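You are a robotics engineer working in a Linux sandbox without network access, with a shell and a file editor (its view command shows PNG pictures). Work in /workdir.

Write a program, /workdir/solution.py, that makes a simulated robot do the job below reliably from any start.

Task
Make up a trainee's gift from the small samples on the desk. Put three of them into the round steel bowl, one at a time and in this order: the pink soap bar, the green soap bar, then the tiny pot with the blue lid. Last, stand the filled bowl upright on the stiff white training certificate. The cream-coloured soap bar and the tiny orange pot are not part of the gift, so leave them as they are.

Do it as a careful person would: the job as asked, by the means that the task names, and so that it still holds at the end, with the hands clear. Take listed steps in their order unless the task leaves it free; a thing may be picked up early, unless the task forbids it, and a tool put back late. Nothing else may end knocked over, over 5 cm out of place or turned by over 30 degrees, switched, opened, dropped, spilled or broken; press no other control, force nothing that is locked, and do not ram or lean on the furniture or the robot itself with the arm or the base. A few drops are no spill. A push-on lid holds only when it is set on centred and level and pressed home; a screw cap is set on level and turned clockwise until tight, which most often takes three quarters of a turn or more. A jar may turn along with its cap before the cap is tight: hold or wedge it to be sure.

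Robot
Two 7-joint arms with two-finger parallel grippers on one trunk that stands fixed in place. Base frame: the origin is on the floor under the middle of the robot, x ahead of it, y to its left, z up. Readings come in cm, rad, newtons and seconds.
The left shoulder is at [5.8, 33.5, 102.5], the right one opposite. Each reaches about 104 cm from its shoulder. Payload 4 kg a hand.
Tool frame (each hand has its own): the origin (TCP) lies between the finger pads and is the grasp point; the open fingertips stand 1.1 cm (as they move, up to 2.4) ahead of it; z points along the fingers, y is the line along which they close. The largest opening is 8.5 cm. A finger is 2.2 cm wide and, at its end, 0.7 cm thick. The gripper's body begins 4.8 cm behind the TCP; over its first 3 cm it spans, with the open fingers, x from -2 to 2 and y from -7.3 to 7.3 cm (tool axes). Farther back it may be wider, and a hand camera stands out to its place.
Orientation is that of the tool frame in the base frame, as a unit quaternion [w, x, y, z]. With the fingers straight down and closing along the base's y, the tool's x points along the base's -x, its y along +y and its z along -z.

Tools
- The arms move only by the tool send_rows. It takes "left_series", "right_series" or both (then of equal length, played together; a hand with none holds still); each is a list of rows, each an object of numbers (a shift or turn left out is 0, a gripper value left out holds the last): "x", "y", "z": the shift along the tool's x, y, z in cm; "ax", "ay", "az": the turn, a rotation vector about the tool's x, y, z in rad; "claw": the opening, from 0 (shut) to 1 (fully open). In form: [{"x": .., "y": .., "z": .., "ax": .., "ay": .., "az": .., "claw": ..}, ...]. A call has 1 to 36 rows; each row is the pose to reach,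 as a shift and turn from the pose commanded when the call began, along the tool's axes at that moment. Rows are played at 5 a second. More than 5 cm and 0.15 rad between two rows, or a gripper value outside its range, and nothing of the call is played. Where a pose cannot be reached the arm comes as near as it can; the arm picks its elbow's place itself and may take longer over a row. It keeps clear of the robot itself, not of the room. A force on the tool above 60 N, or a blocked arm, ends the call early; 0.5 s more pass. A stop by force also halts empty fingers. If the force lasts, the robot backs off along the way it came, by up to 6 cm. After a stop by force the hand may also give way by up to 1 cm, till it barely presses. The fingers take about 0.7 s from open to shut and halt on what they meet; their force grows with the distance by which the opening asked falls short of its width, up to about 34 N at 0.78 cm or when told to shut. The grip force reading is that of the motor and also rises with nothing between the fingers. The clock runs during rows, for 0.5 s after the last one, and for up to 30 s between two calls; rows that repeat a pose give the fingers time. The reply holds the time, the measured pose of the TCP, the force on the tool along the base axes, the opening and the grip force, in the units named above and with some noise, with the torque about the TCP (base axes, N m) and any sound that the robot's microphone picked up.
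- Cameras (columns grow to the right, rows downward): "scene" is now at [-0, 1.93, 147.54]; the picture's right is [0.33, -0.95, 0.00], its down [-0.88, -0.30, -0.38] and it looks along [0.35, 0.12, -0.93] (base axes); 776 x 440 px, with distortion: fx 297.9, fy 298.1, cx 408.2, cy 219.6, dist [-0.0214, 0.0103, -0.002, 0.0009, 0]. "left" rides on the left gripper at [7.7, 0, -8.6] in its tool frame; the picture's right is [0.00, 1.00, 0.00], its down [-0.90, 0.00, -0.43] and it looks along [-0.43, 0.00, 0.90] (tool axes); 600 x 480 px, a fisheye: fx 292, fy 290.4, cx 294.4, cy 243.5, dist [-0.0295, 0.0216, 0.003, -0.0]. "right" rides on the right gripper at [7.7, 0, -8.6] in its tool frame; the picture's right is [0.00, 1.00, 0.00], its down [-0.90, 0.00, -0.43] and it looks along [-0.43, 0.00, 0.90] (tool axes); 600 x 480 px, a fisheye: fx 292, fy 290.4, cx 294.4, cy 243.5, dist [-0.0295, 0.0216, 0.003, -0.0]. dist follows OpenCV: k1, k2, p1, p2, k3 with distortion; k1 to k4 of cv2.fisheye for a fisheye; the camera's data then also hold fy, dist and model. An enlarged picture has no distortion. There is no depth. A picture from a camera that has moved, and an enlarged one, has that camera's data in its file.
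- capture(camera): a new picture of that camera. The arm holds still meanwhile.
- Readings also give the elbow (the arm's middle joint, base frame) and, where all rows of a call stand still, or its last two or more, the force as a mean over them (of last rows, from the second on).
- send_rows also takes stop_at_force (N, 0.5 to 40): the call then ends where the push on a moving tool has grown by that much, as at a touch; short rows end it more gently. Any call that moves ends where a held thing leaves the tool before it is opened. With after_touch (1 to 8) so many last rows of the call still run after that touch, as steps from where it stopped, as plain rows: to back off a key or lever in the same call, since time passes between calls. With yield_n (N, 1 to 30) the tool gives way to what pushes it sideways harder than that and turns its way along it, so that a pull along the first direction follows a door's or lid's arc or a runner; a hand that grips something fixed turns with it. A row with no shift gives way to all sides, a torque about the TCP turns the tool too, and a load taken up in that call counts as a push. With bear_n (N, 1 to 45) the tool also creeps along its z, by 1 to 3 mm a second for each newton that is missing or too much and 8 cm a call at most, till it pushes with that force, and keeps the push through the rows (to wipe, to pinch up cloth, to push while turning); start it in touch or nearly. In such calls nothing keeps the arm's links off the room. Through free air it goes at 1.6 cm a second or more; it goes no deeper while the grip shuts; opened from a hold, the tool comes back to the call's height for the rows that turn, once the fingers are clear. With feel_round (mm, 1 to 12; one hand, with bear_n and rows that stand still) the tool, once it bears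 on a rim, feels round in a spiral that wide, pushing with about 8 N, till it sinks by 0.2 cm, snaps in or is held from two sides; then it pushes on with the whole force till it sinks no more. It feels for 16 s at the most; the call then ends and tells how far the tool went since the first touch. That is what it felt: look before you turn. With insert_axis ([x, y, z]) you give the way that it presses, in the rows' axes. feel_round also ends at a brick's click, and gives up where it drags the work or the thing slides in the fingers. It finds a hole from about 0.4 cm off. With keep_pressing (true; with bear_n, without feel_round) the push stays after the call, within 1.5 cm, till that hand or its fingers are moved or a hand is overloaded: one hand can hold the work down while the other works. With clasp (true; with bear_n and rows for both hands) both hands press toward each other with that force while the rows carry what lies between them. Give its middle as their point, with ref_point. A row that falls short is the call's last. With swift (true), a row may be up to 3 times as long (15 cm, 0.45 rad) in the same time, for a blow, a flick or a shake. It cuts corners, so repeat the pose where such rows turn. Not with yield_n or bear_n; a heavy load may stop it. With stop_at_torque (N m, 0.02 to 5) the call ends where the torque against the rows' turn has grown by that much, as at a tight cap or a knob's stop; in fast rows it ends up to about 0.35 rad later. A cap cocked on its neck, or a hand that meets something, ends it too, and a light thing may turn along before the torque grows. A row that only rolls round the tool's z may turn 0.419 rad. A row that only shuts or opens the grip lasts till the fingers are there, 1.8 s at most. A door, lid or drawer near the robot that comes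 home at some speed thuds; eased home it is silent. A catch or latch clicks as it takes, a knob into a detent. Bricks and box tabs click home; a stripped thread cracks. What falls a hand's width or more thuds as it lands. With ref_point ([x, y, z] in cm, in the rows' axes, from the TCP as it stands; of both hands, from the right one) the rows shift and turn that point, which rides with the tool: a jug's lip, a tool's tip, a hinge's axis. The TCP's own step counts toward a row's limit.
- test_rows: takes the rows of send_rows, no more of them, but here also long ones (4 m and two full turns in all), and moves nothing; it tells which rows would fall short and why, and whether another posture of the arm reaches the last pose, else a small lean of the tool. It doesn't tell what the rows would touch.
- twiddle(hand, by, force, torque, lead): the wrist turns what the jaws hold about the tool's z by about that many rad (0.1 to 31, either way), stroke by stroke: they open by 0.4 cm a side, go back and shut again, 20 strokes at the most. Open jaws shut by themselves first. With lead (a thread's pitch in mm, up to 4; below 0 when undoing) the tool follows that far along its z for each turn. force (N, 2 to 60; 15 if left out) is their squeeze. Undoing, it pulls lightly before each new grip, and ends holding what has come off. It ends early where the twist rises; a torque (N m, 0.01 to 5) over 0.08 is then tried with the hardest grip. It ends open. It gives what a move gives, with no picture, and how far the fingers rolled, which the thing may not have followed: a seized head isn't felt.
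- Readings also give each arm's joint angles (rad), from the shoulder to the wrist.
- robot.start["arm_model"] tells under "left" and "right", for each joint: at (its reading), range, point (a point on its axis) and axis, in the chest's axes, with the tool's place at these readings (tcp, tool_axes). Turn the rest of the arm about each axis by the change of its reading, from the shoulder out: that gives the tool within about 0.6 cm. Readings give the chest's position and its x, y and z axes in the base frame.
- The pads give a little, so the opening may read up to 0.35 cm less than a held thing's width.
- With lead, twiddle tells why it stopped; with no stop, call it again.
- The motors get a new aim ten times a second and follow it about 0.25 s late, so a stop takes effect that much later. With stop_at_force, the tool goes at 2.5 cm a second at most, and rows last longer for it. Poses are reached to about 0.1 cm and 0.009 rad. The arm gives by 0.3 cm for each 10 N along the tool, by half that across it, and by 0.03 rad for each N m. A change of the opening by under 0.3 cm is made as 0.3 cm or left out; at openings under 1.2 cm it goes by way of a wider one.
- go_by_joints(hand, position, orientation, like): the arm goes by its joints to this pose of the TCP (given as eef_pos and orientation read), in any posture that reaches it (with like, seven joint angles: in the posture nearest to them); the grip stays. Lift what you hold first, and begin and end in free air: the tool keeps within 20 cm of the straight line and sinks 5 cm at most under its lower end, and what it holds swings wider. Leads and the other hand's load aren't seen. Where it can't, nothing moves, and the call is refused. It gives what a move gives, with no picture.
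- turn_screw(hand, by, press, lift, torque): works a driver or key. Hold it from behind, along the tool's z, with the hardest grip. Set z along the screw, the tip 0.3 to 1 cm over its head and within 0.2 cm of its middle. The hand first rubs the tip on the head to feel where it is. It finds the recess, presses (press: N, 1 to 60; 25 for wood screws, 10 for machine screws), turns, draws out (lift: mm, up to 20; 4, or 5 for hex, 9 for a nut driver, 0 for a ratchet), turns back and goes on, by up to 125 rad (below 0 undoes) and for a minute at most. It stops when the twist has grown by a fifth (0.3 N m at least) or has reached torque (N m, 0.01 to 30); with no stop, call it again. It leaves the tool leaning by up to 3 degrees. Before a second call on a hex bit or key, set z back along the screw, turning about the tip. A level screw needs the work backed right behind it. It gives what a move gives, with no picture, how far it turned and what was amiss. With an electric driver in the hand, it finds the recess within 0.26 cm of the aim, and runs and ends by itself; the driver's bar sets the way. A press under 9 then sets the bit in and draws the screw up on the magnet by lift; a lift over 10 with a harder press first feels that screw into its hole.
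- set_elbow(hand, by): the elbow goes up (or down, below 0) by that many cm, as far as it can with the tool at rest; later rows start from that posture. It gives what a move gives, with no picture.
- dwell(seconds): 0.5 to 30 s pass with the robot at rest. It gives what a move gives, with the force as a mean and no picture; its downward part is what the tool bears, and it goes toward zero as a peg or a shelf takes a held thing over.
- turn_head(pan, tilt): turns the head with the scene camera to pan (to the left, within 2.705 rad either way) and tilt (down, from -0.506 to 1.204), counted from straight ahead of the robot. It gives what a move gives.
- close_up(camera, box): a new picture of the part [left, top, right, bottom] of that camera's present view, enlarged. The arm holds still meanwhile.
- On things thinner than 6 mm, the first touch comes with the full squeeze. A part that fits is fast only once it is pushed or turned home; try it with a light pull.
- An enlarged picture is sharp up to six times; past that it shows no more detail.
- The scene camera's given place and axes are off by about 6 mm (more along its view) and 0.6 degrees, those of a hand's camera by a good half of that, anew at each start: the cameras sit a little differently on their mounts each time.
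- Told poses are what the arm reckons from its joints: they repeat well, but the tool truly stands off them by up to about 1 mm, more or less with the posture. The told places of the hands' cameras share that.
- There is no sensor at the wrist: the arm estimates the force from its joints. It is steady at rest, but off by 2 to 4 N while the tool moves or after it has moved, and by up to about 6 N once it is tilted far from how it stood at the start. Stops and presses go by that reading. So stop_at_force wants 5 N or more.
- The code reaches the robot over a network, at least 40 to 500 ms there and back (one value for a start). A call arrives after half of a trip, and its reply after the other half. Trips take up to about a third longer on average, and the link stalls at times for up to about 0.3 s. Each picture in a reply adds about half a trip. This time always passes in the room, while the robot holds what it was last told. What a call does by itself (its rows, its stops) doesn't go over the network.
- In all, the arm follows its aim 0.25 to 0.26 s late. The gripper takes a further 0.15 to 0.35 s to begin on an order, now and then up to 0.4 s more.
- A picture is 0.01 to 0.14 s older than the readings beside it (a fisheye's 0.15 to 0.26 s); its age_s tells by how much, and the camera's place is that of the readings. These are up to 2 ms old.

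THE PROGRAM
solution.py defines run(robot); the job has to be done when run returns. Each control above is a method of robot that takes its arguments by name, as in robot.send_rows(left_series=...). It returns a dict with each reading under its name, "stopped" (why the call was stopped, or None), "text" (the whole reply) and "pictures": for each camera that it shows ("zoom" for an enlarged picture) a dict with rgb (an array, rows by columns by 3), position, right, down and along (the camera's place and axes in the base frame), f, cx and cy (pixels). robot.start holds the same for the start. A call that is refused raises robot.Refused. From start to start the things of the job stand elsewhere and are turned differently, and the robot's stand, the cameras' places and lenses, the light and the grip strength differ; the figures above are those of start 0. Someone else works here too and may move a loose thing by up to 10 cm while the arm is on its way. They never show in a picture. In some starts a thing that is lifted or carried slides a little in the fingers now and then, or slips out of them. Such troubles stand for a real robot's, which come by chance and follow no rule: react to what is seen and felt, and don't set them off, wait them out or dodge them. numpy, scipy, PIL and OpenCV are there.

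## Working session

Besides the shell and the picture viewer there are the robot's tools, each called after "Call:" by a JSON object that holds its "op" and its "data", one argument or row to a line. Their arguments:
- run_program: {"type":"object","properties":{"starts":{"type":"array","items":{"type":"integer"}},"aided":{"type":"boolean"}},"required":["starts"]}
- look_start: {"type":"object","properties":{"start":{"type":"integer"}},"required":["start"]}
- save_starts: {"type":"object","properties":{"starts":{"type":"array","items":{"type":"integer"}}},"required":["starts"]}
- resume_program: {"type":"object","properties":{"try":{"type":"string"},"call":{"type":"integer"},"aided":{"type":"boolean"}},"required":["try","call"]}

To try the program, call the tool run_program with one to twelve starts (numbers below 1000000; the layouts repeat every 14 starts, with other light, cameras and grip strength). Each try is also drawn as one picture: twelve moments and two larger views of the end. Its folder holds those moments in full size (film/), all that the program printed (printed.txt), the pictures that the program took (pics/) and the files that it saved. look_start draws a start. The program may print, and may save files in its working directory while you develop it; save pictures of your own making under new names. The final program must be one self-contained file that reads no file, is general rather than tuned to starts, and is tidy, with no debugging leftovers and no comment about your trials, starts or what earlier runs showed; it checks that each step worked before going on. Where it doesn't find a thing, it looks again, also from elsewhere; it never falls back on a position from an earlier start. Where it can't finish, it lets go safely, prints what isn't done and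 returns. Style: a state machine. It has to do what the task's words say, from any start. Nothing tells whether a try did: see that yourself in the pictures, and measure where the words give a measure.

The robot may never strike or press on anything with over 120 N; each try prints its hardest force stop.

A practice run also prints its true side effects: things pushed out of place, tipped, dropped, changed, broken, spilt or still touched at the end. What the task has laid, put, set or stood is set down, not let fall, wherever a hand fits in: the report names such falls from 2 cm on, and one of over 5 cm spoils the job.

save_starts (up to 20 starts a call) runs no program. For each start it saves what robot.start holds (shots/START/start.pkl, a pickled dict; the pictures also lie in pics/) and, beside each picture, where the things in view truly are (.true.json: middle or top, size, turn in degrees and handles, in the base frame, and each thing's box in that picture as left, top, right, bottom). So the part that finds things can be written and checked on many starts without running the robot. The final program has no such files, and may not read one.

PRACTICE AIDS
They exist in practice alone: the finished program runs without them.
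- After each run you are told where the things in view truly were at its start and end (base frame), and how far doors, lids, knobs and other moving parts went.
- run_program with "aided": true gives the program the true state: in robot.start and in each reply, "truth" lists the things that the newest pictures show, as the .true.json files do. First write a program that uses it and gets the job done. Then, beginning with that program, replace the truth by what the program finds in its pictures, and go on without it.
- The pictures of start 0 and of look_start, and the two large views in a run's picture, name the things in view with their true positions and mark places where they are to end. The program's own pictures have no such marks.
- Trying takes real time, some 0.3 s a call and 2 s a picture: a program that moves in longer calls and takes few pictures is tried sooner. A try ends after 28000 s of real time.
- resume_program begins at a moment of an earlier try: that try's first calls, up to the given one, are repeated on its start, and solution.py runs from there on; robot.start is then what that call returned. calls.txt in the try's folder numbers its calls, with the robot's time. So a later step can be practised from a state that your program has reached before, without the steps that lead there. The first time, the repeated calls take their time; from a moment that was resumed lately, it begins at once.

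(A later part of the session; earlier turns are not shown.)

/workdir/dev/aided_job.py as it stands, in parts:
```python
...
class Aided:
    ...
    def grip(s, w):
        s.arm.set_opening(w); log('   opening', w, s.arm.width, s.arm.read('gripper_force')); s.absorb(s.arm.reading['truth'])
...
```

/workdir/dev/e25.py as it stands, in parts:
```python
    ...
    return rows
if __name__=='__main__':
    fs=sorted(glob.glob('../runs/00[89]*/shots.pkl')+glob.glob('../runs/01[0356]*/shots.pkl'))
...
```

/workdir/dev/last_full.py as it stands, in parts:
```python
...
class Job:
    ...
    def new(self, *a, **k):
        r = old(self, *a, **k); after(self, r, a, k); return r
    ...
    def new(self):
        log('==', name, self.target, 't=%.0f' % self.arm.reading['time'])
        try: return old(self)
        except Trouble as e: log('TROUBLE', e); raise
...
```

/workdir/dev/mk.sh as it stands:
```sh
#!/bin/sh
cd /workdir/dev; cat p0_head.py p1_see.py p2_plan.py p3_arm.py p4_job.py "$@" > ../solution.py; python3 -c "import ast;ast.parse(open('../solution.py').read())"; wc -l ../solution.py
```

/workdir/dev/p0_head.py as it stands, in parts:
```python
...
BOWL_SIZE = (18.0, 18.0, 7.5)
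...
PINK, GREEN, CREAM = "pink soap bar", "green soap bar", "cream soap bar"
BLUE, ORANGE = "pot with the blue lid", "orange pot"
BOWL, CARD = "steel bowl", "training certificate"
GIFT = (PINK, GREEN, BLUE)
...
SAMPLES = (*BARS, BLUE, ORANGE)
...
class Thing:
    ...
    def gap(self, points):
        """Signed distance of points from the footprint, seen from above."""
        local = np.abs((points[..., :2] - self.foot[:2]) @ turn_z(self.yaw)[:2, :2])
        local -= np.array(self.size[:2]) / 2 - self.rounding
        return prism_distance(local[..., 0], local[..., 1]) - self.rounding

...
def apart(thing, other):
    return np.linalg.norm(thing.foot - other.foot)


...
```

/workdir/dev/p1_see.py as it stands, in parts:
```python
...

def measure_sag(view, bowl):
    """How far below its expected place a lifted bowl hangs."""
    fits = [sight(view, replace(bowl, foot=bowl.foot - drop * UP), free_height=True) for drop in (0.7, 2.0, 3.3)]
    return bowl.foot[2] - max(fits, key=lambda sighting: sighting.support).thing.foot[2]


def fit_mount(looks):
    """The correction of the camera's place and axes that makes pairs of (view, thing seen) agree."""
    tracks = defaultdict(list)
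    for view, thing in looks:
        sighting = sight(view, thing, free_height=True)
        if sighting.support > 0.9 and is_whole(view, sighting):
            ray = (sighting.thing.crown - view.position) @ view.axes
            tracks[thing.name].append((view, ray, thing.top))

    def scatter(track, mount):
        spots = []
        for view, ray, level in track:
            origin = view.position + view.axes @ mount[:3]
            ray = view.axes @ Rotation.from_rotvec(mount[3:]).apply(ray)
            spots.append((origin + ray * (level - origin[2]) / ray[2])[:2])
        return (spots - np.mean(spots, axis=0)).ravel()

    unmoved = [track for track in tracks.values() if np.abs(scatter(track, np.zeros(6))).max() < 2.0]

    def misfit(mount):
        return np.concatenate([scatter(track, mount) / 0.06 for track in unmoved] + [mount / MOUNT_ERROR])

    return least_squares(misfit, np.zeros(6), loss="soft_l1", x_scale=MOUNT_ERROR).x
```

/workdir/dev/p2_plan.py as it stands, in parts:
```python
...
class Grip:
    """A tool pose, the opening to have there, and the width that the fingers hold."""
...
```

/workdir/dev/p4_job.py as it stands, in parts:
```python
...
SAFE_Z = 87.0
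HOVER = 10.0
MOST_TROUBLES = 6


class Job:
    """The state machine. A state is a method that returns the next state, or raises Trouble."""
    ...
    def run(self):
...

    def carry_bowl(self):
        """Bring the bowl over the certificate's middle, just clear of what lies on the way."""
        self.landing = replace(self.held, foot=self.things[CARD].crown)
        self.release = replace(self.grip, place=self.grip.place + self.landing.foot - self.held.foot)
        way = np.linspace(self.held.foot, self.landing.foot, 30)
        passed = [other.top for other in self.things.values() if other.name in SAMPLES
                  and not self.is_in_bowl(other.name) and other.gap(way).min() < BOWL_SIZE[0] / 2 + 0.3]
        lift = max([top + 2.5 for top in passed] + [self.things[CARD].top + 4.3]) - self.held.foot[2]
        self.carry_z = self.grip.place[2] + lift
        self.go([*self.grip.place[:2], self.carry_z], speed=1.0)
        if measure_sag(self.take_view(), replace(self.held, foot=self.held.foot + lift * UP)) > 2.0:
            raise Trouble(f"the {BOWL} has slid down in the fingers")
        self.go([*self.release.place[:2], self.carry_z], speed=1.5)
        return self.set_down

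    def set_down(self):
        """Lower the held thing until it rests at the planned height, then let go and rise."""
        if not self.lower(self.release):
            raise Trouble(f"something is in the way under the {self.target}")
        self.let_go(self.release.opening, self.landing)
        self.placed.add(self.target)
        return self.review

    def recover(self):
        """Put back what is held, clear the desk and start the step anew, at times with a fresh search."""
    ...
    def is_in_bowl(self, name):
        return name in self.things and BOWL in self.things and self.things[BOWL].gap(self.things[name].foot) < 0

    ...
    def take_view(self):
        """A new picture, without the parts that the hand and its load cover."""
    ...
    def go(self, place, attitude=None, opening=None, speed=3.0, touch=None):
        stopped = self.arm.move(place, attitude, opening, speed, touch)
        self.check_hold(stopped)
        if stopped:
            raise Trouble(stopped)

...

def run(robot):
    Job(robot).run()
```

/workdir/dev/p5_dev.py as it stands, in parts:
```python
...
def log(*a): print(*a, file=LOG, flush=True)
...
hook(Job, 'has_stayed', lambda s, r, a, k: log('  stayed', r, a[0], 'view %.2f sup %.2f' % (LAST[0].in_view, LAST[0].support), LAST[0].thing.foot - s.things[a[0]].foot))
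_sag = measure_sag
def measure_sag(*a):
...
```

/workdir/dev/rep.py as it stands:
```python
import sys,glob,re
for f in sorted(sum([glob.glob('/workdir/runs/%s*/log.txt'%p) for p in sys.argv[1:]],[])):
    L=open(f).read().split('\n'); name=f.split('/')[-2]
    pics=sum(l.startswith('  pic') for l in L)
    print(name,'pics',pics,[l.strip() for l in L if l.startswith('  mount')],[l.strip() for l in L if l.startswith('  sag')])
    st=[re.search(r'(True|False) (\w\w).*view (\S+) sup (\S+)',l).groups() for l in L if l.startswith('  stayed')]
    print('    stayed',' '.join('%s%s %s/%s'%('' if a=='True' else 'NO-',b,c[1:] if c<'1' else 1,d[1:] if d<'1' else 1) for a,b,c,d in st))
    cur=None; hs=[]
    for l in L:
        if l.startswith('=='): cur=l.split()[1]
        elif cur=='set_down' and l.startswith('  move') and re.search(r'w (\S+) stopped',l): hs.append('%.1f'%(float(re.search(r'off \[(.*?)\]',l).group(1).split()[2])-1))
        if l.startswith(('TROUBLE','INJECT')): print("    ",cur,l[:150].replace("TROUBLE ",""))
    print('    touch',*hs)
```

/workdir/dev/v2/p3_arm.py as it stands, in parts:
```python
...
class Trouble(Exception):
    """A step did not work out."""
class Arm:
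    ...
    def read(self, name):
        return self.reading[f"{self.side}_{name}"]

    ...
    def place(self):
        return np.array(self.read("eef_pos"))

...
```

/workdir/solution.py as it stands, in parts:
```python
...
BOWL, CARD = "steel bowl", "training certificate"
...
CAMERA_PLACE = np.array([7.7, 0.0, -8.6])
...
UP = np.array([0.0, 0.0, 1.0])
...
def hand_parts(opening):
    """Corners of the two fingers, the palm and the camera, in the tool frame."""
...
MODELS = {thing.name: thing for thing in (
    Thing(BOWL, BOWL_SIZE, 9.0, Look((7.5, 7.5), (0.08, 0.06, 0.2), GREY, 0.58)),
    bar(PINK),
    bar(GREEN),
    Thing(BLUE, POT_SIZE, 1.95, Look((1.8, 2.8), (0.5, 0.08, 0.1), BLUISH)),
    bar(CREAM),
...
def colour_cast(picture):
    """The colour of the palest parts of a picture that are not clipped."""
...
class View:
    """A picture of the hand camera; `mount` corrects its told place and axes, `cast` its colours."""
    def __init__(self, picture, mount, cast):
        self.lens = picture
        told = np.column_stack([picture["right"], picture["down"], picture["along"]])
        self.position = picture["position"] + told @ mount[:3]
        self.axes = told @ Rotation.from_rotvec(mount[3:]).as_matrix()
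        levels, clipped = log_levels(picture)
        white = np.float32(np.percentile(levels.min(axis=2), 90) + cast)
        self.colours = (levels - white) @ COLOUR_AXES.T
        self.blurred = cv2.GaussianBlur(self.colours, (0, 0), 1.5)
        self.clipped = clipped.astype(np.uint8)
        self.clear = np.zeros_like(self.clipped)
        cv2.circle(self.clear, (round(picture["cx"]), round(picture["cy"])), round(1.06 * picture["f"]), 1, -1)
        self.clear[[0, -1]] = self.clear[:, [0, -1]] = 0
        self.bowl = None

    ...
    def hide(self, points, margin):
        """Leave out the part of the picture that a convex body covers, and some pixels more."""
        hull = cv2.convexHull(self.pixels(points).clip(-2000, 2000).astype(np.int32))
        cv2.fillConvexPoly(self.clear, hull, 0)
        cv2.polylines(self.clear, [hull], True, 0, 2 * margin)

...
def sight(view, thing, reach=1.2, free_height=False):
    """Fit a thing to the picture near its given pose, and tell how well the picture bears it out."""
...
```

View /workdir/runs/020_start470005/film.png

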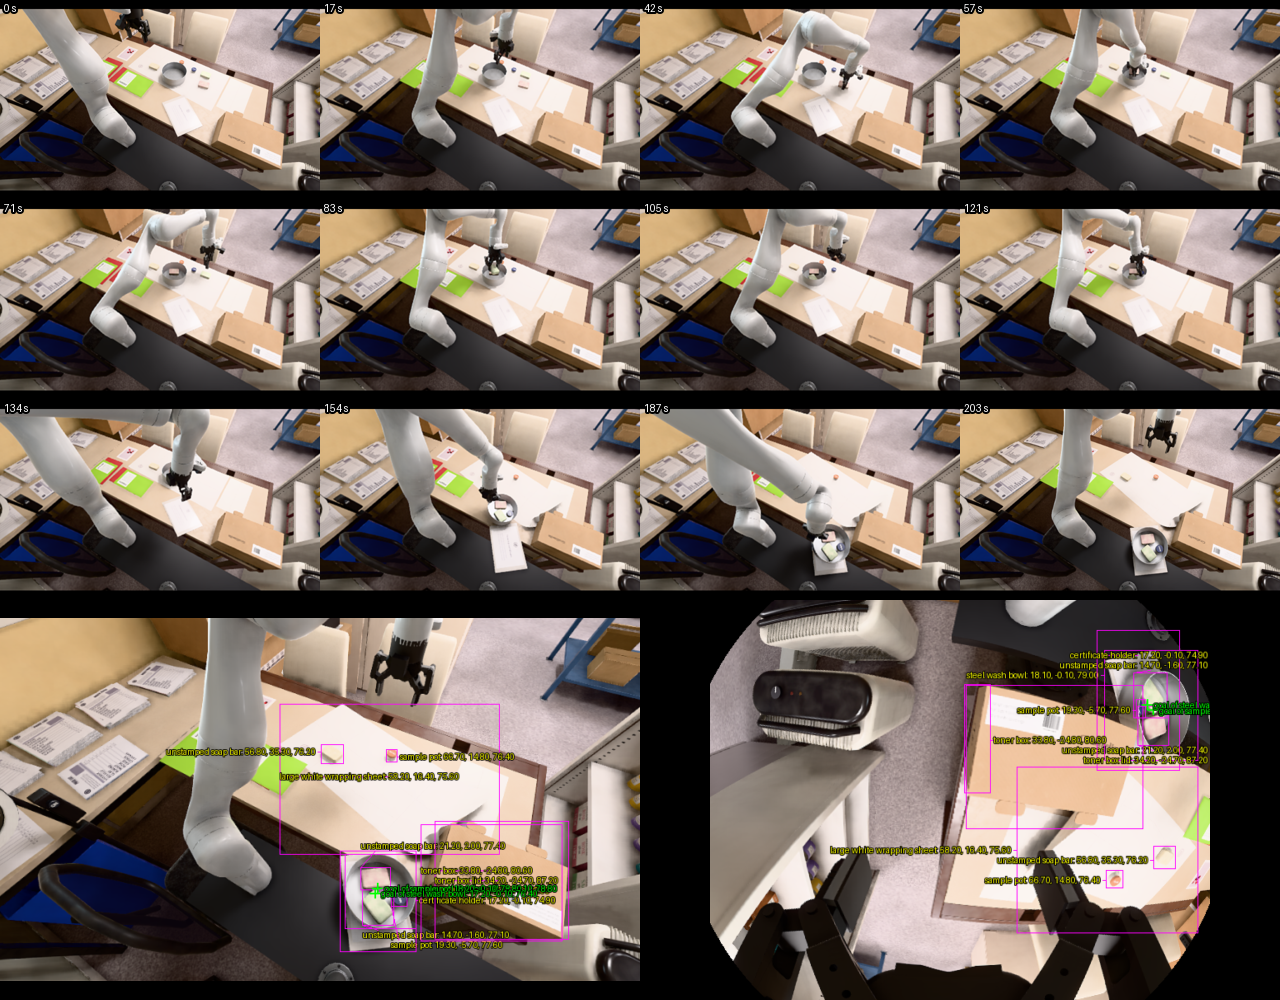

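```bash
cd /workdir/runs; sed -n '55,95p' 020_start470005/calls.txt | tr '\n' ';'; python3 - <<'E'
from PIL import Image, ImageDraw
import glob
F=sorted(glob.glob('020_start470005/pics/*_left.png'))[16:]
print(len(F))
W=Image.new('RGB',(4*450,((len(F)+3)//4)*360))
for i,f in enumerate(F):
    im=Image.open(f).convert('RGB').resize((450,360),Image.LANCZOS); ImageDraw.Draw(im).text((2,2),f.split('/')[-1][:3],fill=(255,255,0))
    W.paste(im,(i%4*450,i//4*360))
W.save('/workdir/tmp_seq_d.png')
E
```

```text
55 130.4 s send_rows;56 130.4 s capture;57 133.9 s send_rows;58 133.9 s capture;59 138.1 s send_rows;60 138.2 s capture;61 140.4 s send_rows;62 145.3 s send_rows;63 145.3 s capture;64 147.3 s send_rows;65 149.1 s send_rows;66 149.1 s capture;67 154.3 s send_rows;68 156.7 s send_rows;69 157.7 s send_rows;70 159.5 s send_rows;71 161.5 s send_rows;72 163.5 s send_rows;73 163.6 s capture;74 167.0 s send_rows;75 167.1 s capture;76 170.7 s send_rows;77 170.8 s capture;78 173.9 s send_rows;79 178.8 s send_rows;80 178.9 s capture;81 180.8 s send_rows;82 182.6 s send_rows;83 182.7 s capture;84 186.7 s send_rows;85 190.1 s send_rows;86 191.8 s send_rows;87 193.8 s send_rows;88 197.0 s send_rows;89 197.1 s capture;90 198.6 s send_rows;91 198.7 s capture;92 203.1 s send_rows;12
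```

View /workdir/tmp_seq_d.png

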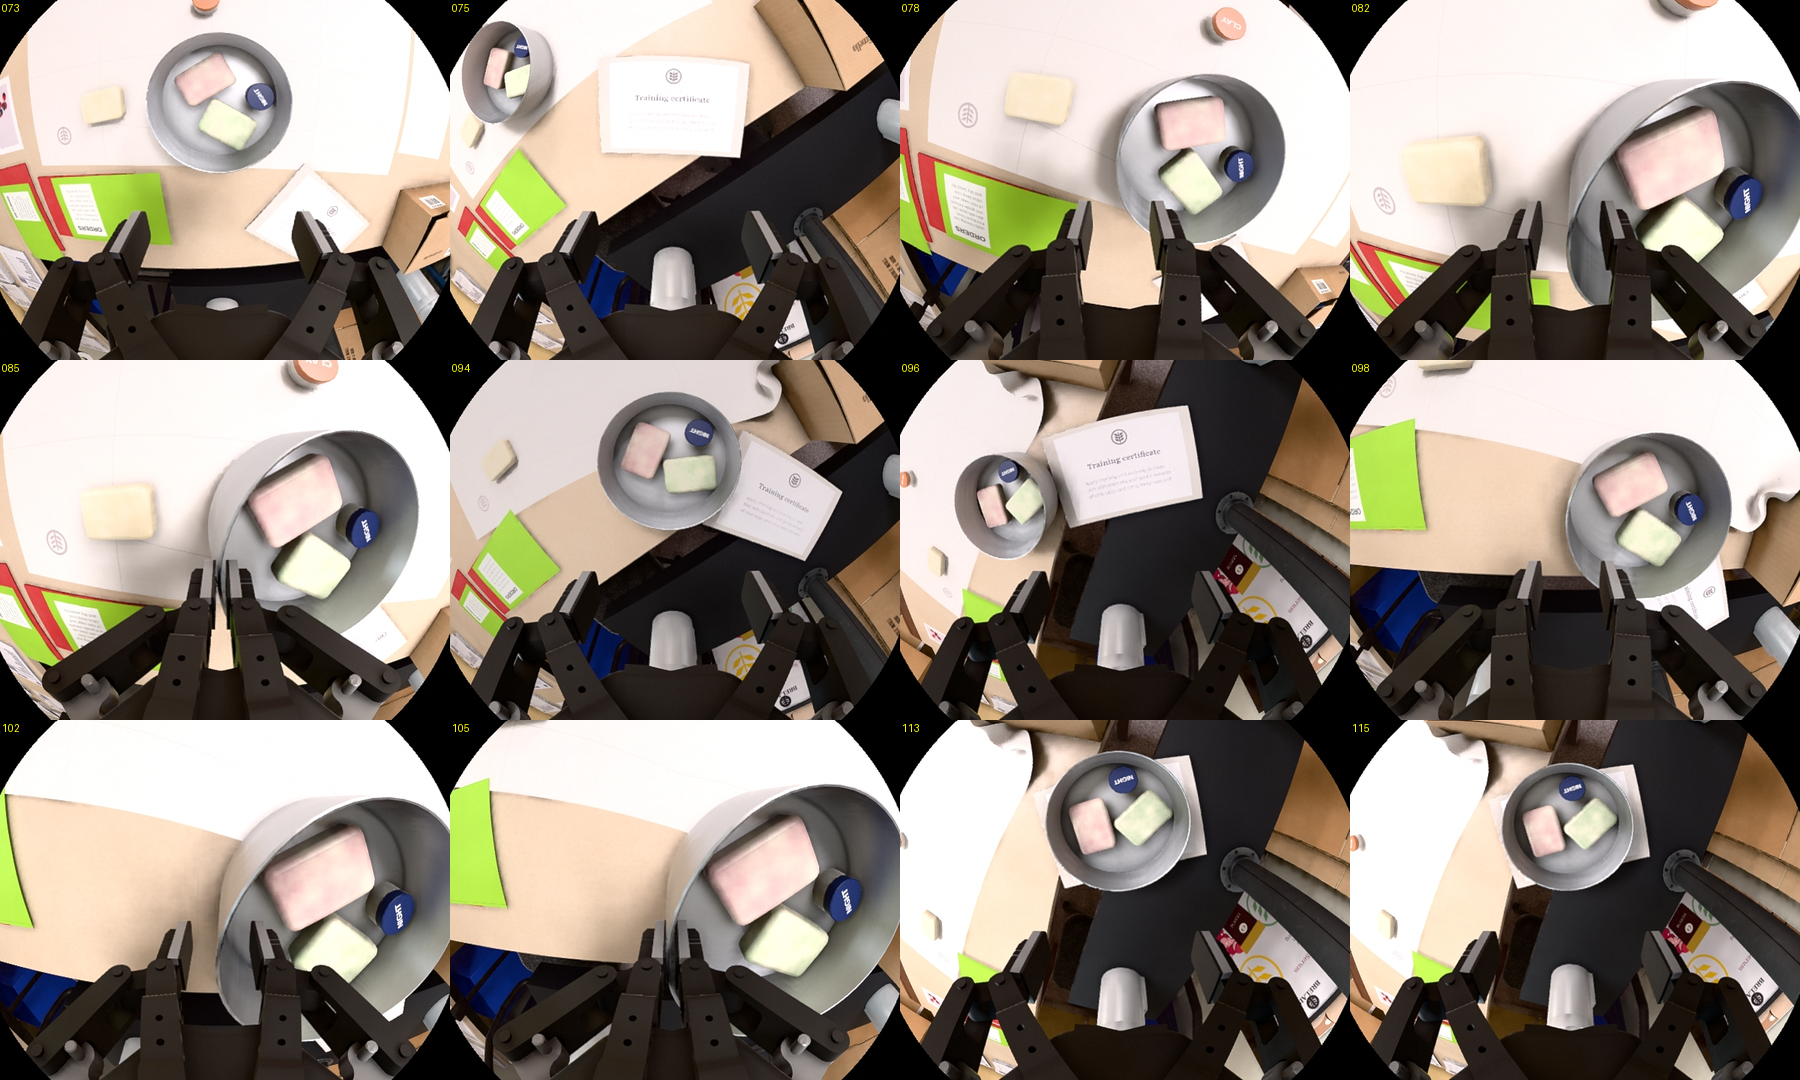

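```bash
cd /workdir/runs; for f in 01[3-8]*/log.txt; do grep -A7 "== carry_bowl" $f | grep -E "sag|move|TROUBLE" | sed -E 's/.*off \[.*\] w /w /' | cut -c1-60 | tr '\n' ' '; echo $f; done; python3 - <<'E'
from PIL import Image
a=[Image.open(f'020_start470005/pics/{n}_left.png').convert('RGB') for n in ('082','085','102','105')]
W=Image.new('RGB',(1200,960))
for i,im in enumerate(a): W.paste(im,(i%2*600,i//2*480))
W.save('/workdir/tmp_a.png')
E
```

```text
w 0.57    sag 0.94 w 0.57  w 0.57 stopped in row 14 (left hand): the force on the tool  013_start14/log.txt
w 0.44    sag 0.67 w 0.44  w 0.44 stopped in row 13 (left hand): the force on the tool  013_start15/log.txt
w 0.29    sag 0.80 w 0.31  w 0.29 stopped in row 11 (left hand): the force on the tool  w 0.29 stopped in row 3 (left hand): the force on the tool c 013_start16/log.txt
w 0.45    sag 0.81 w 0.0 stopped in row 7 (left hand): the held thing left the  TROUBLE the steel bowl has slipped out of the fingers w 0.36    sag 0.97 w 0.36  w 0.36 stopped in row 14 (left hand): the force on the tool  013_start17/log.txt
014_start18/log.txt
014_start19/log.txt
014_start20/log.txt
014_start21/log.txt
w 0.3    sag 0.88 w 0.3  w 0.3 stopped in row 13 (left hand): the force on the tool c 015_start22/log.txt
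w 0.0 stopped in row 6 (left hand): the held thing left the  TROUBLE the steel bowl has slipped out of the fingers w 8.49  w 0.43    sag 0.73 w 0.31  w 0.31 stopped in row 12 (left hand): the force on the tool  015_start23/log.txt
w 0.38    sag 4.65 TROUBLE the steel bowl has slid down in the fingers w 0.38  w 0.38  w 0.29    sag 0.89 w 0.0 stopped in row 15 (left hand): the held thing left the TROUBLE the steel bowl has slipped out of the fingers w 0.58    sag 0.68 w 0.58  w 0.58 stopped in row 11 (left hand): the force on the tool  015_start24/log.txt
w 0.56    sag 0.91 w 0.56  w 0.56 stopped in row 12 (left hand): the force on the tool  015_start25/log.txt
w 0.51    sag 1.01 w 0.51  w 0.51 stopped in row 14 (left hand): the force on the tool  015_start26/log.txt
w 0.4    sag 0.86 w 0.4  w 0.4 stopped in row 14 (left hand): the force on the tool c 015_start27/log.txt
w 0.55    sag 1.01 w 0.55  w 0.55 stopped in row 14 (left hand): the force on the tool  w 0.55    sag 1.01 w 0.55  w 0.53 stopped in row 13 (left hand): the force on the tool  016_start28/log.txt
w 0.57    sag 0.92 w 0.57  w 0.57 stopped in row 14 (left hand): the force on the tool  016_start29/log.txt
w 0.4    sag 0.82 w 0.4  w 0.4 stopped in row 14 (left hand): the force on the tool c 016_start30/log.txt
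w 0.54    sag 0.79 w 0.54  w 0.54 stopped in row 14 (left hand): the force on the tool  016_start31/log.txt
w 0.29    sag 0.94 w 0.29  w 0.29 stopped in row 14 (left hand): the force on the tool  017_start32/log.txt
w 0.57    sag 1.08 w 0.57  w 0.57 stopped in row 14 (left hand): the force on the tool  017_start33/log.txt
w 0.32    sag 1.26 w 0.32  w 0.28 stopped in row 13 (left hand): the force on the tool  017_start34/log.txt
w 0.55    sag 0.98 w 0.55  w 0.55 stopped in row 14 (left hand): the force on the tool  017_start35/log.txt
w 0.28    sag 0.50 w 0.28  w 0.28 stopped in row 13 (left hand): the force on the tool  018_start40/log.txt
w 0.57    sag 1.02 w 0.57  w 0.51 stopped in row 13 (left hand): the force on the tool  018_start41/log.txt
w 0.48    sag 0.97 w 0.48  w 0.48 stopped in row 14 (left hand): the force on the tool  018_start42/log.txt
w 0.44    sag 0.51 w 0.44  w 0.44 stopped in row 13 (left hand): the force on the tool  018_start43/log.txt
w 0.48    sag 0.84 w 0.48  w 0.48 stopped in row 14 (left hand): the force on the tool  018_start44/log.txt
w 0.48    sag 0.93 w 0.41  w 0.41 stopped in row 13 (left hand): the force on the tool  018_start45/log.txt
w 0.37    sag 1.09 w 0.37  w 0.33 stopped in row 14 (left hand): the force on the tool  018_start46/log.txt
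w 0.47    sag 1.00 w 0.47  w 0.47 stopped in row 14 (left hand): the force on the tool  018_start47/log.txt
```

View /workdir/tmp_a.png

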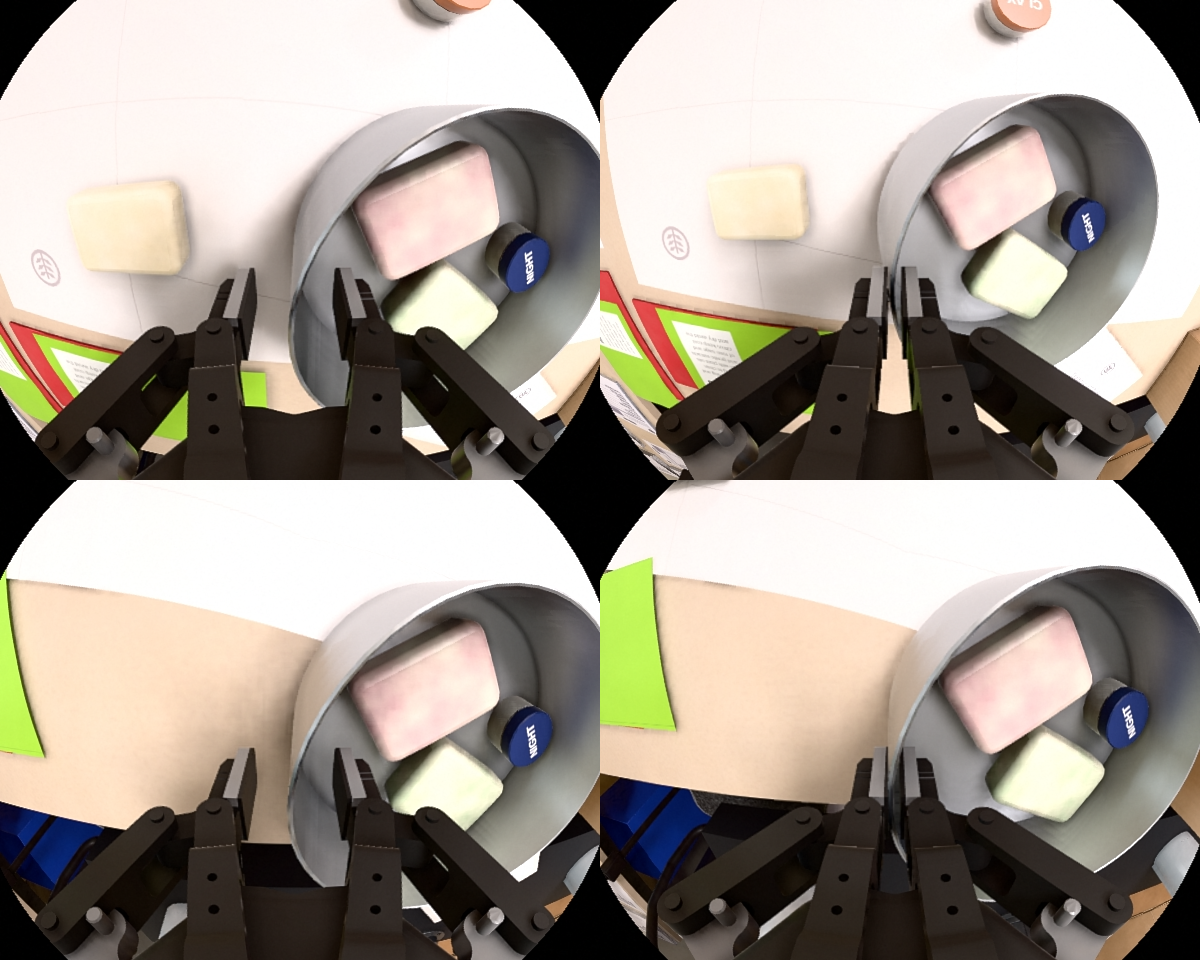

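```bash
cd /workdir/dev; cat > e32.py <<'E'
import sys,glob,json,pickle; sys.path.insert(0,'/workdir')
from solution import *
from PIL import Image
np.set_printoptions(precision=2,suppress=True,linewidth=200)
def load(f):
    d=json.load(open(f.replace('.png','.json')))
    p={k:(np.array(v) if isinstance(v,list) else v) for k,v in d.items()}
    p['rgb']=np.array(Image.open(f).convert('RGB')); return p
CAM=np.array([[0,1,0],[-0.9014,0,-0.433],[-0.433,0,0.9014]]).T
def hand(p):
    A=np.column_stack([p['right'],p['down'],p['along']])@CAM.T
    return p['position']-A@CAMERA_PLACE,A
def view(p,w,mount=np.zeros(6)):
    v=View(p,mount,colour_cast(p)); pl,A=hand(p)
    for part,m in zip(hand_parts(w),(6,6,1)): v.hide(pl+part@A.T,m)
    return v
if __name__=='__main__':
  for a,b in (('082','085'),('102','105')):
    p,q=[load(f'/workdir/runs/020_start470005/pics/{n}_left.png') for n in (a,b)]
    pl,A=hand(p); 
    bowl=replace(MODELS[BOWL],foot=np.array([*(pl+A[:,1]*8.7)[:2],75.]))
    s=sight(view(p,3.6),bowl); print('before',s.thing.foot,s.in_view,s.support)
    bowl=replace(s.thing,foot=s.thing.foot+hand(q)[0]-pl); v=view(q,0.45); print('lift',hand(q)[0]-pl)
    for drop in (0.7,2,3.3,4.6):
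        g=sight(v,replace(bowl,foot=bowl.foot-drop*UP),free_height=True)
        print(drop,g.thing.foot-bowl.foot,'view %.2f sup %.2f sharp %.2f'%(g.in_view,g.support,g.sharpness))
E
python3 e32.py
```

```text
before [60.44 30.18 75.  ] 0.5 0.7708333333333334
lift [-0.06 -0.02  4.71]
0.7 [ 0.65 -0.3  -0.47] view 0.51 sup 0.49 sharp 0.38
2 [ 0.06  0.07 -2.09] view 0.74 sup 0.38 sharp 0.34
3.3 [-0.91  0.13 -3.71] view 0.70 sup 0.40 sharp 0.36
4.6 [ 0.68 -1.21 -5.92] view 0.76 sup 0.77 sharp 0.66
before [35.32 11.87 75.  ] 0.4895833333333333 0.9361702127659575
lift [-0.01  0.04  4.72]
0.7 [ 0.6  -0.25 -0.94] view 0.53 sup 0.92 sharp 0.81
2 [-0.26 -0.03 -1.  ] view 0.56 sup 0.81 sharp 0.70
3.3 [-2.46  0.35 -4.67] view 0.72 sup 0.55 sharp 0.50
4.6 [-1.71 -0.5  -6.02] view 0.68 sup 0.60 sharp 0.56
```

```bash
cd /workdir/runs; for d in $(ls -d 0*/ | awk -F_ '!s[$1]++'); do echo "$d $(grep -hE 'BOWL_SIZE\[2\] -|RIM_DEPTH|depth' $d/solution.py | head -3 | tr -s ' ' | tr '\n' '|' | cut -c1-200)"; done; cd ../dev; cat > e33.py <<'E'
from e32 import *
from multiprocessing import Pool
def one(f):
    S=pickle.load(open(f,'rb')); out=[]
    for i,h in enumerate(S):
        if not(h['held'] and h['target']==BOWL): continue
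        g=S[i-1]; t=h['things'][BOWL]
        v=View(h['pic'],h['mount'],colour_cast(h['pic']))
        for part,m in zip(hand_parts(h['width']),(6,6,1)): v.hide(h['place']+part@h['axes'].T,m)
        bowl=replace(MODELS[BOWL],foot=t['foot']+(h['place']-g['place'])*UP)
        r=[sight(v,replace(bowl,foot=bowl.foot-d*UP),free_height=True) for d in (0.7,2,3.3,4.6,5.9)]
        out.append(f.split('/')[-2]+' view %.2f '%r[0].in_view+' '.join('%.1f/%.2f'%(bowl.foot[2]-x.thing.foot[2],x.support) for x in r))
    return out
with Pool(2) as P:
    for o in P.map(one,sorted(glob.glob('/workdir/runs/01[35678]*/shots.pkl'))):
        for l in o: print(l)
E
OMP_NUM_THREADS=1 OPENBLAS_NUM_THREADS=1 python3 e33.py
```

```text
002_start0/ 
003_start0/ 
004_start0/ 
005_start1/  spoke += (BOWL_SIZE[2] - 1.0) * UP|
006_start1/ 
008_start1/  spoke += (BOWL_SIZE[2] - 1.0) * UP|
009_start0/  spoke += (BOWL_SIZE[2] - 1.0) * UP|
010_start10/  spoke += (BOWL_SIZE[2] - 1.0) * UP|
011_start0/  spoke += (BOWL_SIZE[2] - 1.0) * UP|
012_start0/ 
013_start14/  spoke += (BOWL_SIZE[2] - 1.0) * UP|
014_start18/  spoke += (BOWL_SIZE[2] - 1.0) * UP|
015_start22/  spoke += (BOWL_SIZE[2] - 1.0) * UP|
016_start28/  spoke += (BOWL_SIZE[2] - 1.0) * UP|
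017_start32/  spoke += (BOWL_SIZE[2] - 1.0) * UP|
018_start40/  spoke += (BOWL_SIZE[2] - 1.0) * UP|
019_start101/  spoke += (BOWL_SIZE[2] - 1.0) * UP|
020_start140000/  spoke += (BOWL_SIZE[2] - 1.0) * UP|
013_start14 view 0.59 0.9/0.95 0.9/0.95 2.1/0.48 4.8/0.57 7.4/0.91
013_start15 view 0.51 0.6/0.92 3.1/0.50 4.0/0.59 4.6/0.63 7.4/0.78
013_start16 view 0.54 0.8/0.92 2.9/0.49 4.2/0.51 5.5/0.55 7.2/0.76
013_start17 view 0.48 0.7/0.91 2.6/0.49 4.0/0.50 5.5/0.46 7.2/0.90
013_start17 view 0.51 1.0/0.92 1.3/0.74 4.3/0.39 5.3/0.60 6.9/0.86
015_start22 view 0.52 0.9/0.84 2.3/0.42 2.6/0.43 6.1/0.64 6.4/0.71
015_start23 view 0.64 0.8/0.92 3.2/0.43 3.8/0.49 4.8/0.55 7.6/0.69
015_start24 view 0.49 0.3/0.53 1.1/0.44 4.6/0.63 5.3/0.81 5.2/0.87
015_start24 view 0.52 0.9/0.92 1.0/0.90 3.5/0.47 5.4/0.48 7.6/0.71
015_start24 view 0.51 0.7/0.94 1.0/0.94 4.2/0.60 6.0/0.67 7.4/0.72
015_start25 view 0.49 0.8/0.96 1.0/0.88 3.9/0.45 6.1/0.60 6.3/0.88
015_start26 view 0.54 0.9/0.94 1.0/0.95 4.4/0.52 5.6/0.59 6.2/0.76
015_start27 view 0.56 0.9/0.93 1.3/0.79 4.7/0.46 6.0/0.67 7.0/0.86
016_start28 view 0.51 0.9/0.94 1.0/0.94 2.6/0.38 6.1/0.59 7.1/0.93
016_start28 view 0.52 0.7/0.96 1.0/0.96 4.2/0.38 5.3/0.59 7.2/0.99
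016_start29 view 0.49 0.9/0.96 1.0/0.96 3.6/0.42 6.1/0.69 7.5/0.66
016_start30 view 0.53 0.8/0.90 2.7/0.43 4.4/0.49 5.9/0.62 7.1/0.81
016_start31 view 0.50 0.9/0.94 1.0/0.92 4.5/0.45 6.1/0.47 7.5/0.76
017_start32 view 0.49 1.0/0.94 1.0/0.94 4.6/0.65 5.5/0.49 5.4/0.74
017_start33 view 0.56 1.1/0.96 1.1/0.96 4.7/0.55 5.7/0.65 4.8/0.68
017_start34 view 0.58 1.2/0.93 1.6/0.75 3.6/0.48 6.0/0.51 7.6/0.80
017_start35 view 0.48 1.0/0.93 1.7/0.61 3.7/0.53 5.7/0.53 7.5/0.81
018_start40 view 0.49 0.6/0.91 1.3/0.55 4.2/0.39 4.3/0.43 7.3/0.75
018_start41 view 0.47 1.0/0.93 1.0/0.93 4.2/0.55 4.1/0.49 7.5/0.93
018_start42 view 0.51 0.9/0.94 2.0/0.46 4.4/0.59 5.8/0.59 6.4/0.66
018_start43 view 0.53 0.5/0.94 3.3/0.52 4.0/0.55 4.5/0.49 7.3/0.77
018_start44 view 0.56 0.9/0.94 1.0/0.94 4.5/0.47 6.1/0.38 5.9/0.66
018_start45 view 0.51 0.9/0.92 0.9/0.94 3.7/0.55 5.7/0.62 5.5/0.55
018_start46 view 0.55 1.0/0.94 1.3/0.88 3.8/0.53 5.3/0.79 5.2/0.77
018_start47 view 0.62 1.1/0.93 2.4/0.51 4.3/0.40 6.1/0.59 7.6/0.79
```

```bash
cd /workdir/dev; mkdir -p v19; cp p0_head.py p1_see.py p2_plan.py p3_arm.py p4_job.py p5_dev.py v19/; cp ../solution.py v19/solution_clean.py
python3 - <<'E'
import re
s=open('p1_see.py').read()
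old=s[s.index('def measure_sag'):s.index('def fit_mount')]
new='''def hangs_well(view, bowl):
    """Whether a lifted bowl is plainly seen where the grip should hold it, but for a slight sag."""
    found = sight(view, replace(bowl, foot=bowl.foot - 0.7 * UP), free_height=True)
    return found.support > 0.72 and bowl.foot[2] - found.thing.foot[2] < 2.0


'''
open('p1_see.py','w').write(s.replace(old,new))

s=open('p4_job.py').read()
old=s[s.index('    def carry_bowl'):s.index('    def set_down')]
new='''    def carry_bowl(self):
        """Bring the bowl low over the certificate's middle, and see after each short leg how it hangs.

        A bowl that has slid in the fingers would drag things along, so the place to put it back moves with it.
        """
        self.landing = replace(self.held, foot=self.things[CARD].crown)
        self.release = replace(self.grip, place=self.grip.place + self.landing.foot - self.held.foot)
        way = np.linspace(self.held.foot, self.landing.foot, int(apart(self.held, self.landing) / LEG) + 2)
        loose = [other for other in self.things.values() if other.name in SAMPLES and not self.is_in_bowl(other.name)]
        passed = [[other.top for other in loose if other.gap(foot) < BOWL_SIZE[0] / 2 + 0.5] for foot in way]
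        lift = max([self.things[CARD].top, *sum(passed, [])]) + 4.3 - self.held.foot[2]
        self.carry_z = self.grip.place[2] + lift
        for foot, beneath in zip(way, passed):
            shift = (foot - self.held.foot) * [1, 1, 0]
            self.go([*(self.grip.place + shift)[:2], self.carry_z], speed=1.0)
            hanging = replace(self.held, foot=self.held.foot + shift + lift * UP)
            if not beneath:
                self.held = replace(self.held, foot=self.held.foot + shift)
                self.grip = replace(self.grip, place=self.grip.place + shift)
            if not hangs_well(self.take_view(), hanging):
                raise Trouble(f"the {BOWL} does not hang well in the fingers")
        return self.set_down

'''
s=s.replace(old,new).replace('HOVER = 10.0\n','HOVER = 10.0\nLEG = 3.0\n')
open('p4_job.py','w').write(s)

s=open('p5_dev.py').read()
old=s[s.index('_sag = measure_sag'):s.index('def run(robot)')]
new='''_hang = hangs_well
def hangs_well(v, b):
    r = _hang(v, b); log('  sag %.1f/%.2f%s' % (b.foot[2] - LAST[0].thing.foot[2], LAST[0].support, '' if r else '!'), 'view %.2f' % LAST[0].in_view); return r
'''
open('p5_dev.py','w').write(s.replace(old,new))
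s=open('rep.py').read()
s=s.replace("[l.strip() for l in L if l.startswith('  sag')])","'sag',*[l.split()[1] for l in L if l.startswith('  sag')])")
open('rep.py','w').write(s)
E
./mk.sh p5_dev.py
```

```text
1161 ../solution.py
```

Call:
{"op": "run_program", "data": {
  "starts": [470005]
}}

```text
start 470005: the program ran to its end; ended at 183 s after 96 calls; force stops 0; side effects: none; picture: runs/021_start470005/film.png
truly, at the start (base frame, cm): unstamped soap bar middle [63.1, 7.1, 76.2], turned -81.0 degrees; steel wash bowl middle [60.0, 30.0, 78.8], turned 90.0 degrees; unstamped soap bar middle [73.0, 9.0, 76.2], turned 90.0 degrees; sample pot middle [73.0, 19.0, 76.4], turned 90.0 degrees; certificate holder middle [34.7, 11.9, 75.3], turned -129.0 degrees; toner box lid middle [34.2, -24.7, 87.2], turned to 4.6 degrees (shut 0.0, open 130.0); green folder middle [41.2, 54.5, 75.5], its own corners [[48.9, 41.2, 75.3], [49.8, 67.2, 75.5], [33.4, 67.8, 75.5], [32.5, 41.8, 75.4]], 100% lying open; unstamped soap bar middle [62.0, 49.0, 76.2], turned 90.0 degrees; red board folder middle [41.6, 59.5, 75.2], turned 87.0 degrees; toner box middle [33.8, -24.8, 80.6], turned 92.0 degrees; new toner cartridge middle [33.8, -24.8, 79.4], turned 92.0 degrees
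truly, at the end (base frame, cm): unstamped soap bar middle [38.2, 13.7, 77.6], turned -59.0 degrees; steel wash bowl middle [35.0, 11.8, 79.3], turned 94.0 degrees; unstamped soap bar middle [31.7, 10.1, 77.6], turned 60.0 degrees; sample pot middle [36.8, 6.1, 77.8], turned 43.0 degrees; certificate holder middle [34.7, 11.9, 75.2], turned -129.0 degrees; toner box lid middle [34.2, -24.7, 87.2], turned to 4.6 degrees (shut 0.0, open 130.0); large white wrapping sheet middle [67.2, 30.5, 75.0], its own corners [[81.6, -8.0, 75.0], [88.6, 65.6, 75.0], [52.8, 69.1, 75.1], [45.7, -4.6, 75.0]], 100% lying open; toner box middle [33.8, -24.8, 80.6], turned 92.0 degrees; sample pot middle [76.0, 31.0, 76.4], turned 90.0 degrees; new toner cartridge middle [33.8, -24.8, 79.4], turned 92.0 degrees
truly, parts that move: toner box lid turns from 0 (shut) to 130 (open) degrees: 4.6 at the start, 4.6 to 4.6 on the way, 4.6 at the end
The gift is made up and stands on the certificate.
```

```bash
cd /workdir/dev; python3 rep.py 021; sed -n '/approach steel/,$p' ../runs/021_start470005/log.txt | cut -c1-150; diff <(head -70 ../runs/020_start470005/calls.txt) <(head -70 ../runs/021_start470005/calls.txt) | head -20
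```

```text
021_start470005 pics 33 ['mount [-0.04  0.29 -0.  ] [-0.25 -0.03  0.07]'] sag 0.9/0.92 0.8/0.92 0.8/0.92 0.9/0.92 1.3/0.95 1.1/0.92 1.3/0.95 1.1/0.93 1.1/0.94 1.1/0.94 1.2/0.96 1.1/0.93
    stayed pi 1/.99 st .55/1 gr .94/1 st .36/.97 po 1/1 st .33/1 st .47/1
    touch 0.0 0.1 0.9 0.5
== approach steel bowl t=135
  move [60.1 38.9 91.5] [ 0.    0.01 -0.  ] off [-0.   0.1  0. ] w 3.55 
  pic 17
  seen steel(60.2 30.4 75.0 0) pink (63.4 32.0 75.8 -62) green(56.8 28.7 75.8 56) blue (61.7 24.4 75.8 -64) cream(62.0 49.0 75.0 90) orang(76.0 31.0 7
  move [60.1 39.  91.6] [ 0. -0.  0.] off [-0.  -0.   0.1] w 3.55 
== grasp steel bowl t=141
  move [60.2 39.1 81.4] [ 0. -0.  0.] off [ 0.   0.  -0.1] w 3.55 
  pic 18
  stayed True steel bowl view 0.47 sup 1.00 [-0.15 -0.04  0.  ]
  opening 0 0.55
== carry_bowl steel bowl t=148
  move [60.2 39.  86.2] [-0.  0.  0.] off [-0.  -0.1 -0. ] w 0.55 
  pic 19
  sag 0.9/0.92 view 0.52
  move [57.9 37.4 86.3] [-0.  0.  0.] off [0. 0. 0.] w 0.55 
  pic 20
  sag 0.8/0.92 view 0.52
  move [55.6 35.7 86.3] [-0.  0.  0.] off [0.  0.1 0. ] w 0.55 
  pic 21
  sag 0.8/0.92 view 0.51
  move [53.2 34.  86.2] [-0.  0.  0.] off [-0.  -0.  -0.1] w 0.55 
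  pic 22
  sag 0.9/0.92 view 0.51
  move [50.9 32.2 86.4] [-0.  0.  0.] off [-0.  -0.1  0.1] w 0.52 
  pic 23
  sag 1.3/0.95 view 0.57
  move [48.6 30.7 86.2] [-0.  0.  0.] off [-0.  0. -0.] w 0.52 
  pic 24
  sag 1.1/0.92 view 0.55
  move [46.4 28.9 86.3] [-0.  0.  0.] off [ 0.1 -0.   0. ] w 0.52 
  pic 25
  sag 1.3/0.95 view 0.58
  move [44.  27.2 86.3] [-0.  0.  0.] off [0. 0. 0.] w 0.52 
  pic 26
  sag 1.1/0.93 view 0.56
  move [41.6 25.6 86.3] [-0.  0.  0.] off [-0.  0. -0.] w 0.52 
  pic 27
  sag 1.1/0.94 view 0.56
  move [39.4 23.9 86.3] [-0.  0.  0.] off [ 0.  0. -0.] w 0.52 
  pic 28
  sag 1.1/0.94 view 0.56
  move [37.  22.1 86.4] [-0.  0.  0.] off [ 0.  -0.1  0.1] w 0.52 
  pic 29
  sag 1.2/0.96 view 0.56
  move [34.7 20.5 86.3] [-0.  0.  0.] off [-0.  0. -0.] w 0.52 
  pic 30
  sag 1.1/0.93 view 0.57
== set_down steel bowl t=168
  move [34.8 20.5 82.5] [-0.01 -0.02 -0.  ] off [ 0.1 -0.   1.5] w 0.52 stopped in row 12 (left hand): the force on the tool changed by as muc
  opening 3.6 3.59
  move [34.7 20.4 90.5] [ 0. -0. -0.] off [ 0.  -0.1  0.1] w 3.59 
== review steel bowl t=175
  move [ 30.7  14.9 100.4] [-0.64 -0.    0.01] off [ 0.1  0.  -0.1] w 8.51 
  pic 31
  seen steel(35.0 11.7 75.5 0) pink (38.2 13.7 76.3 -59) green(31.8 10.1 76.3 59) blue (36.9 6.0 76.3 -64) train(34.7 11.9 75.0 51)
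  move [ 31.4  14.3 103. ] [-0.64  0.   -0.01] off [-0.  -0.   0.1] w 8.51 
  pic 32
  seen steel(35.1 11.7 75.5 0) pink (38.3 13.6 76.3 -59) green(31.8 10.1 76.3 59) blue (36.9 6.0 76.3 -64) train(34.8 11.9 75.0 51)
== finish steel bowl t=179
  move [ 57.1  16.  107.8] [-0.   -0.    0.01] off [ 0.1 -0.  -0.2] w 8.51 
END steel(35.1 11.7 75.5 0) pink (38.3 13.6 76.3 -59) green(31.8 10.1 76.3 59) blue (36.9 6.0 76.3 -64) cream(62.0 49.0 75.0 90) orang(76.0 31.0 75.0 
5,6c5,6
< 5 16.9 s send_rows
< 6 17.0 s capture
---
> 5 17.0 s send_rows
> 6 17.1 s capture
10,70c10,70
< 10 29.9 s send_rows
< 11 29.9 s capture
< 12 34.6 s send_rows
< 13 34.7 s capture
< 14 37.4 s send_rows
< 15 42.2 s send_rows
< 16 42.3 s capture
< 17 44.7 s send_rows
< 18 46.7 s send_rows
< 19 50.4 s send_rows
< 20 50.5 s capture
< 21 54.0 s send_rows
< 22 57.2 s send_rows
```

```bash
cd /workdir/dev; cat > p9_slid.py <<'E'


def run(robot):
    job = Job(robot)
    at = lambda n, x, y, z, yaw: replace(MODELS[n], foot=np.array([x, y, z], float), yaw=np.radians(yaw))
    job.things = {t.name: t for t in (at(BOWL, 60.3, 30.3, 75, 0), at(PINK, 63.4, 32, 75.85, -62), at(GREEN, 56.8, 28.7, 75.85, 56),
                                      at(BLUE, 61.7, 24.4, 75.85, 0), at(CREAM, 62, 49, 75, 90), at(ORANGE, 76, 31, 75, 0), at(CARD, 34.7, 11.9, 75, 51))}
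    job.mount = np.array([-0.04, 0.29, 0, -0.25 / 57.3, 0, 0.07 / 57.3])
    job.placed, job.target, job.held = set(GIFT), BOWL, job.things[BOWL]
    job.grip = Grip(np.array([*job.arm.place[:2], 81.5]), np.zeros(3), 3.6, 0.45)
    job.resume, job.prepare = job.review, job.carry_bowl
    try: job.run()
    finally:
        log('END', *[d(t) for t in job.things.values()]); pickle.dump(SHOTS, open('shots.pkl', 'wb'))
E
./mk.sh p5_dev.py p9_slid.py
```

```text
1175 ../solution.py
```

Call:
{"op": "resume_program", "data": {
  "try": "020_start470005",
  "call": 65
}}

```text
start 470005: the program ran to its end; ended at 215 s after 51 calls; force stops 0; side effects: none; picture: runs/022_start470005/film.png
truly, at the start (base frame, cm): unstamped soap bar middle [63.1, 7.1, 76.2], turned -81.0 degrees; steel wash bowl middle [60.0, 30.0, 78.8], turned 90.0 degrees; unstamped soap bar middle [73.0, 9.0, 76.2], turned 90.0 degrees; sample pot middle [73.0, 19.0, 76.4], turned 90.0 degrees; certificate holder middle [34.7, 11.9, 75.3], turned -129.0 degrees; toner box lid middle [34.2, -24.7, 87.2], turned to 4.6 degrees (shut 0.0, open 130.0); green folder middle [41.2, 54.5, 75.5], its own corners [[48.9, 41.2, 75.3], [49.8, 67.2, 75.5], [33.4, 67.8, 75.5], [32.5, 41.8, 75.4]], 100% lying open; unstamped soap bar middle [62.0, 49.0, 76.2], turned 90.0 degrees; red board folder middle [41.6, 59.5, 75.2], turned 87.0 degrees; toner box middle [33.8, -24.8, 80.6], turned 92.0 degrees; new toner cartridge middle [33.8, -24.8, 79.4], turned 92.0 degrees
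truly, at the end (base frame, cm): unstamped soap bar middle [38.3, 13.8, 77.6], turned -57.0 degrees; steel wash bowl middle [35.2, 11.7, 79.3], turned 97.0 degrees; unstamped soap bar middle [31.7, 10.4, 77.6], turned 63.0 degrees; sample pot middle [36.2, 6.1, 77.8], turned 37.0 degrees; certificate holder middle [34.7, 11.8, 75.3], turned -129.0 degrees; toner box lid middle [34.2, -24.7, 87.2], turned to 4.6 degrees (shut 0.0, open 130.0); large white wrapping sheet middle [67.2, 30.5, 75.0], its own corners [[81.6, -8.0, 75.0], [88.6, 65.6, 75.0], [52.8, 69.1, 75.1], [45.7, -4.6, 75.0]], 100% lying open; toner box middle [33.8, -24.8, 80.6], turned 92.0 degrees; sample pot middle [76.0, 31.0, 76.4], turned 90.0 degrees; new toner cartridge middle [33.8, -24.8, 79.4], turned 92.0 degrees
truly, parts that move: toner box lid turns from 0 (shut) to 130 (open) degrees: 4.6 at the start, 4.6 to 4.6 on the way, 4.6 at the end
carry_bowl: the steel bowl does not hang well in the fingers
The gift is made up and stands on the certificate.
```

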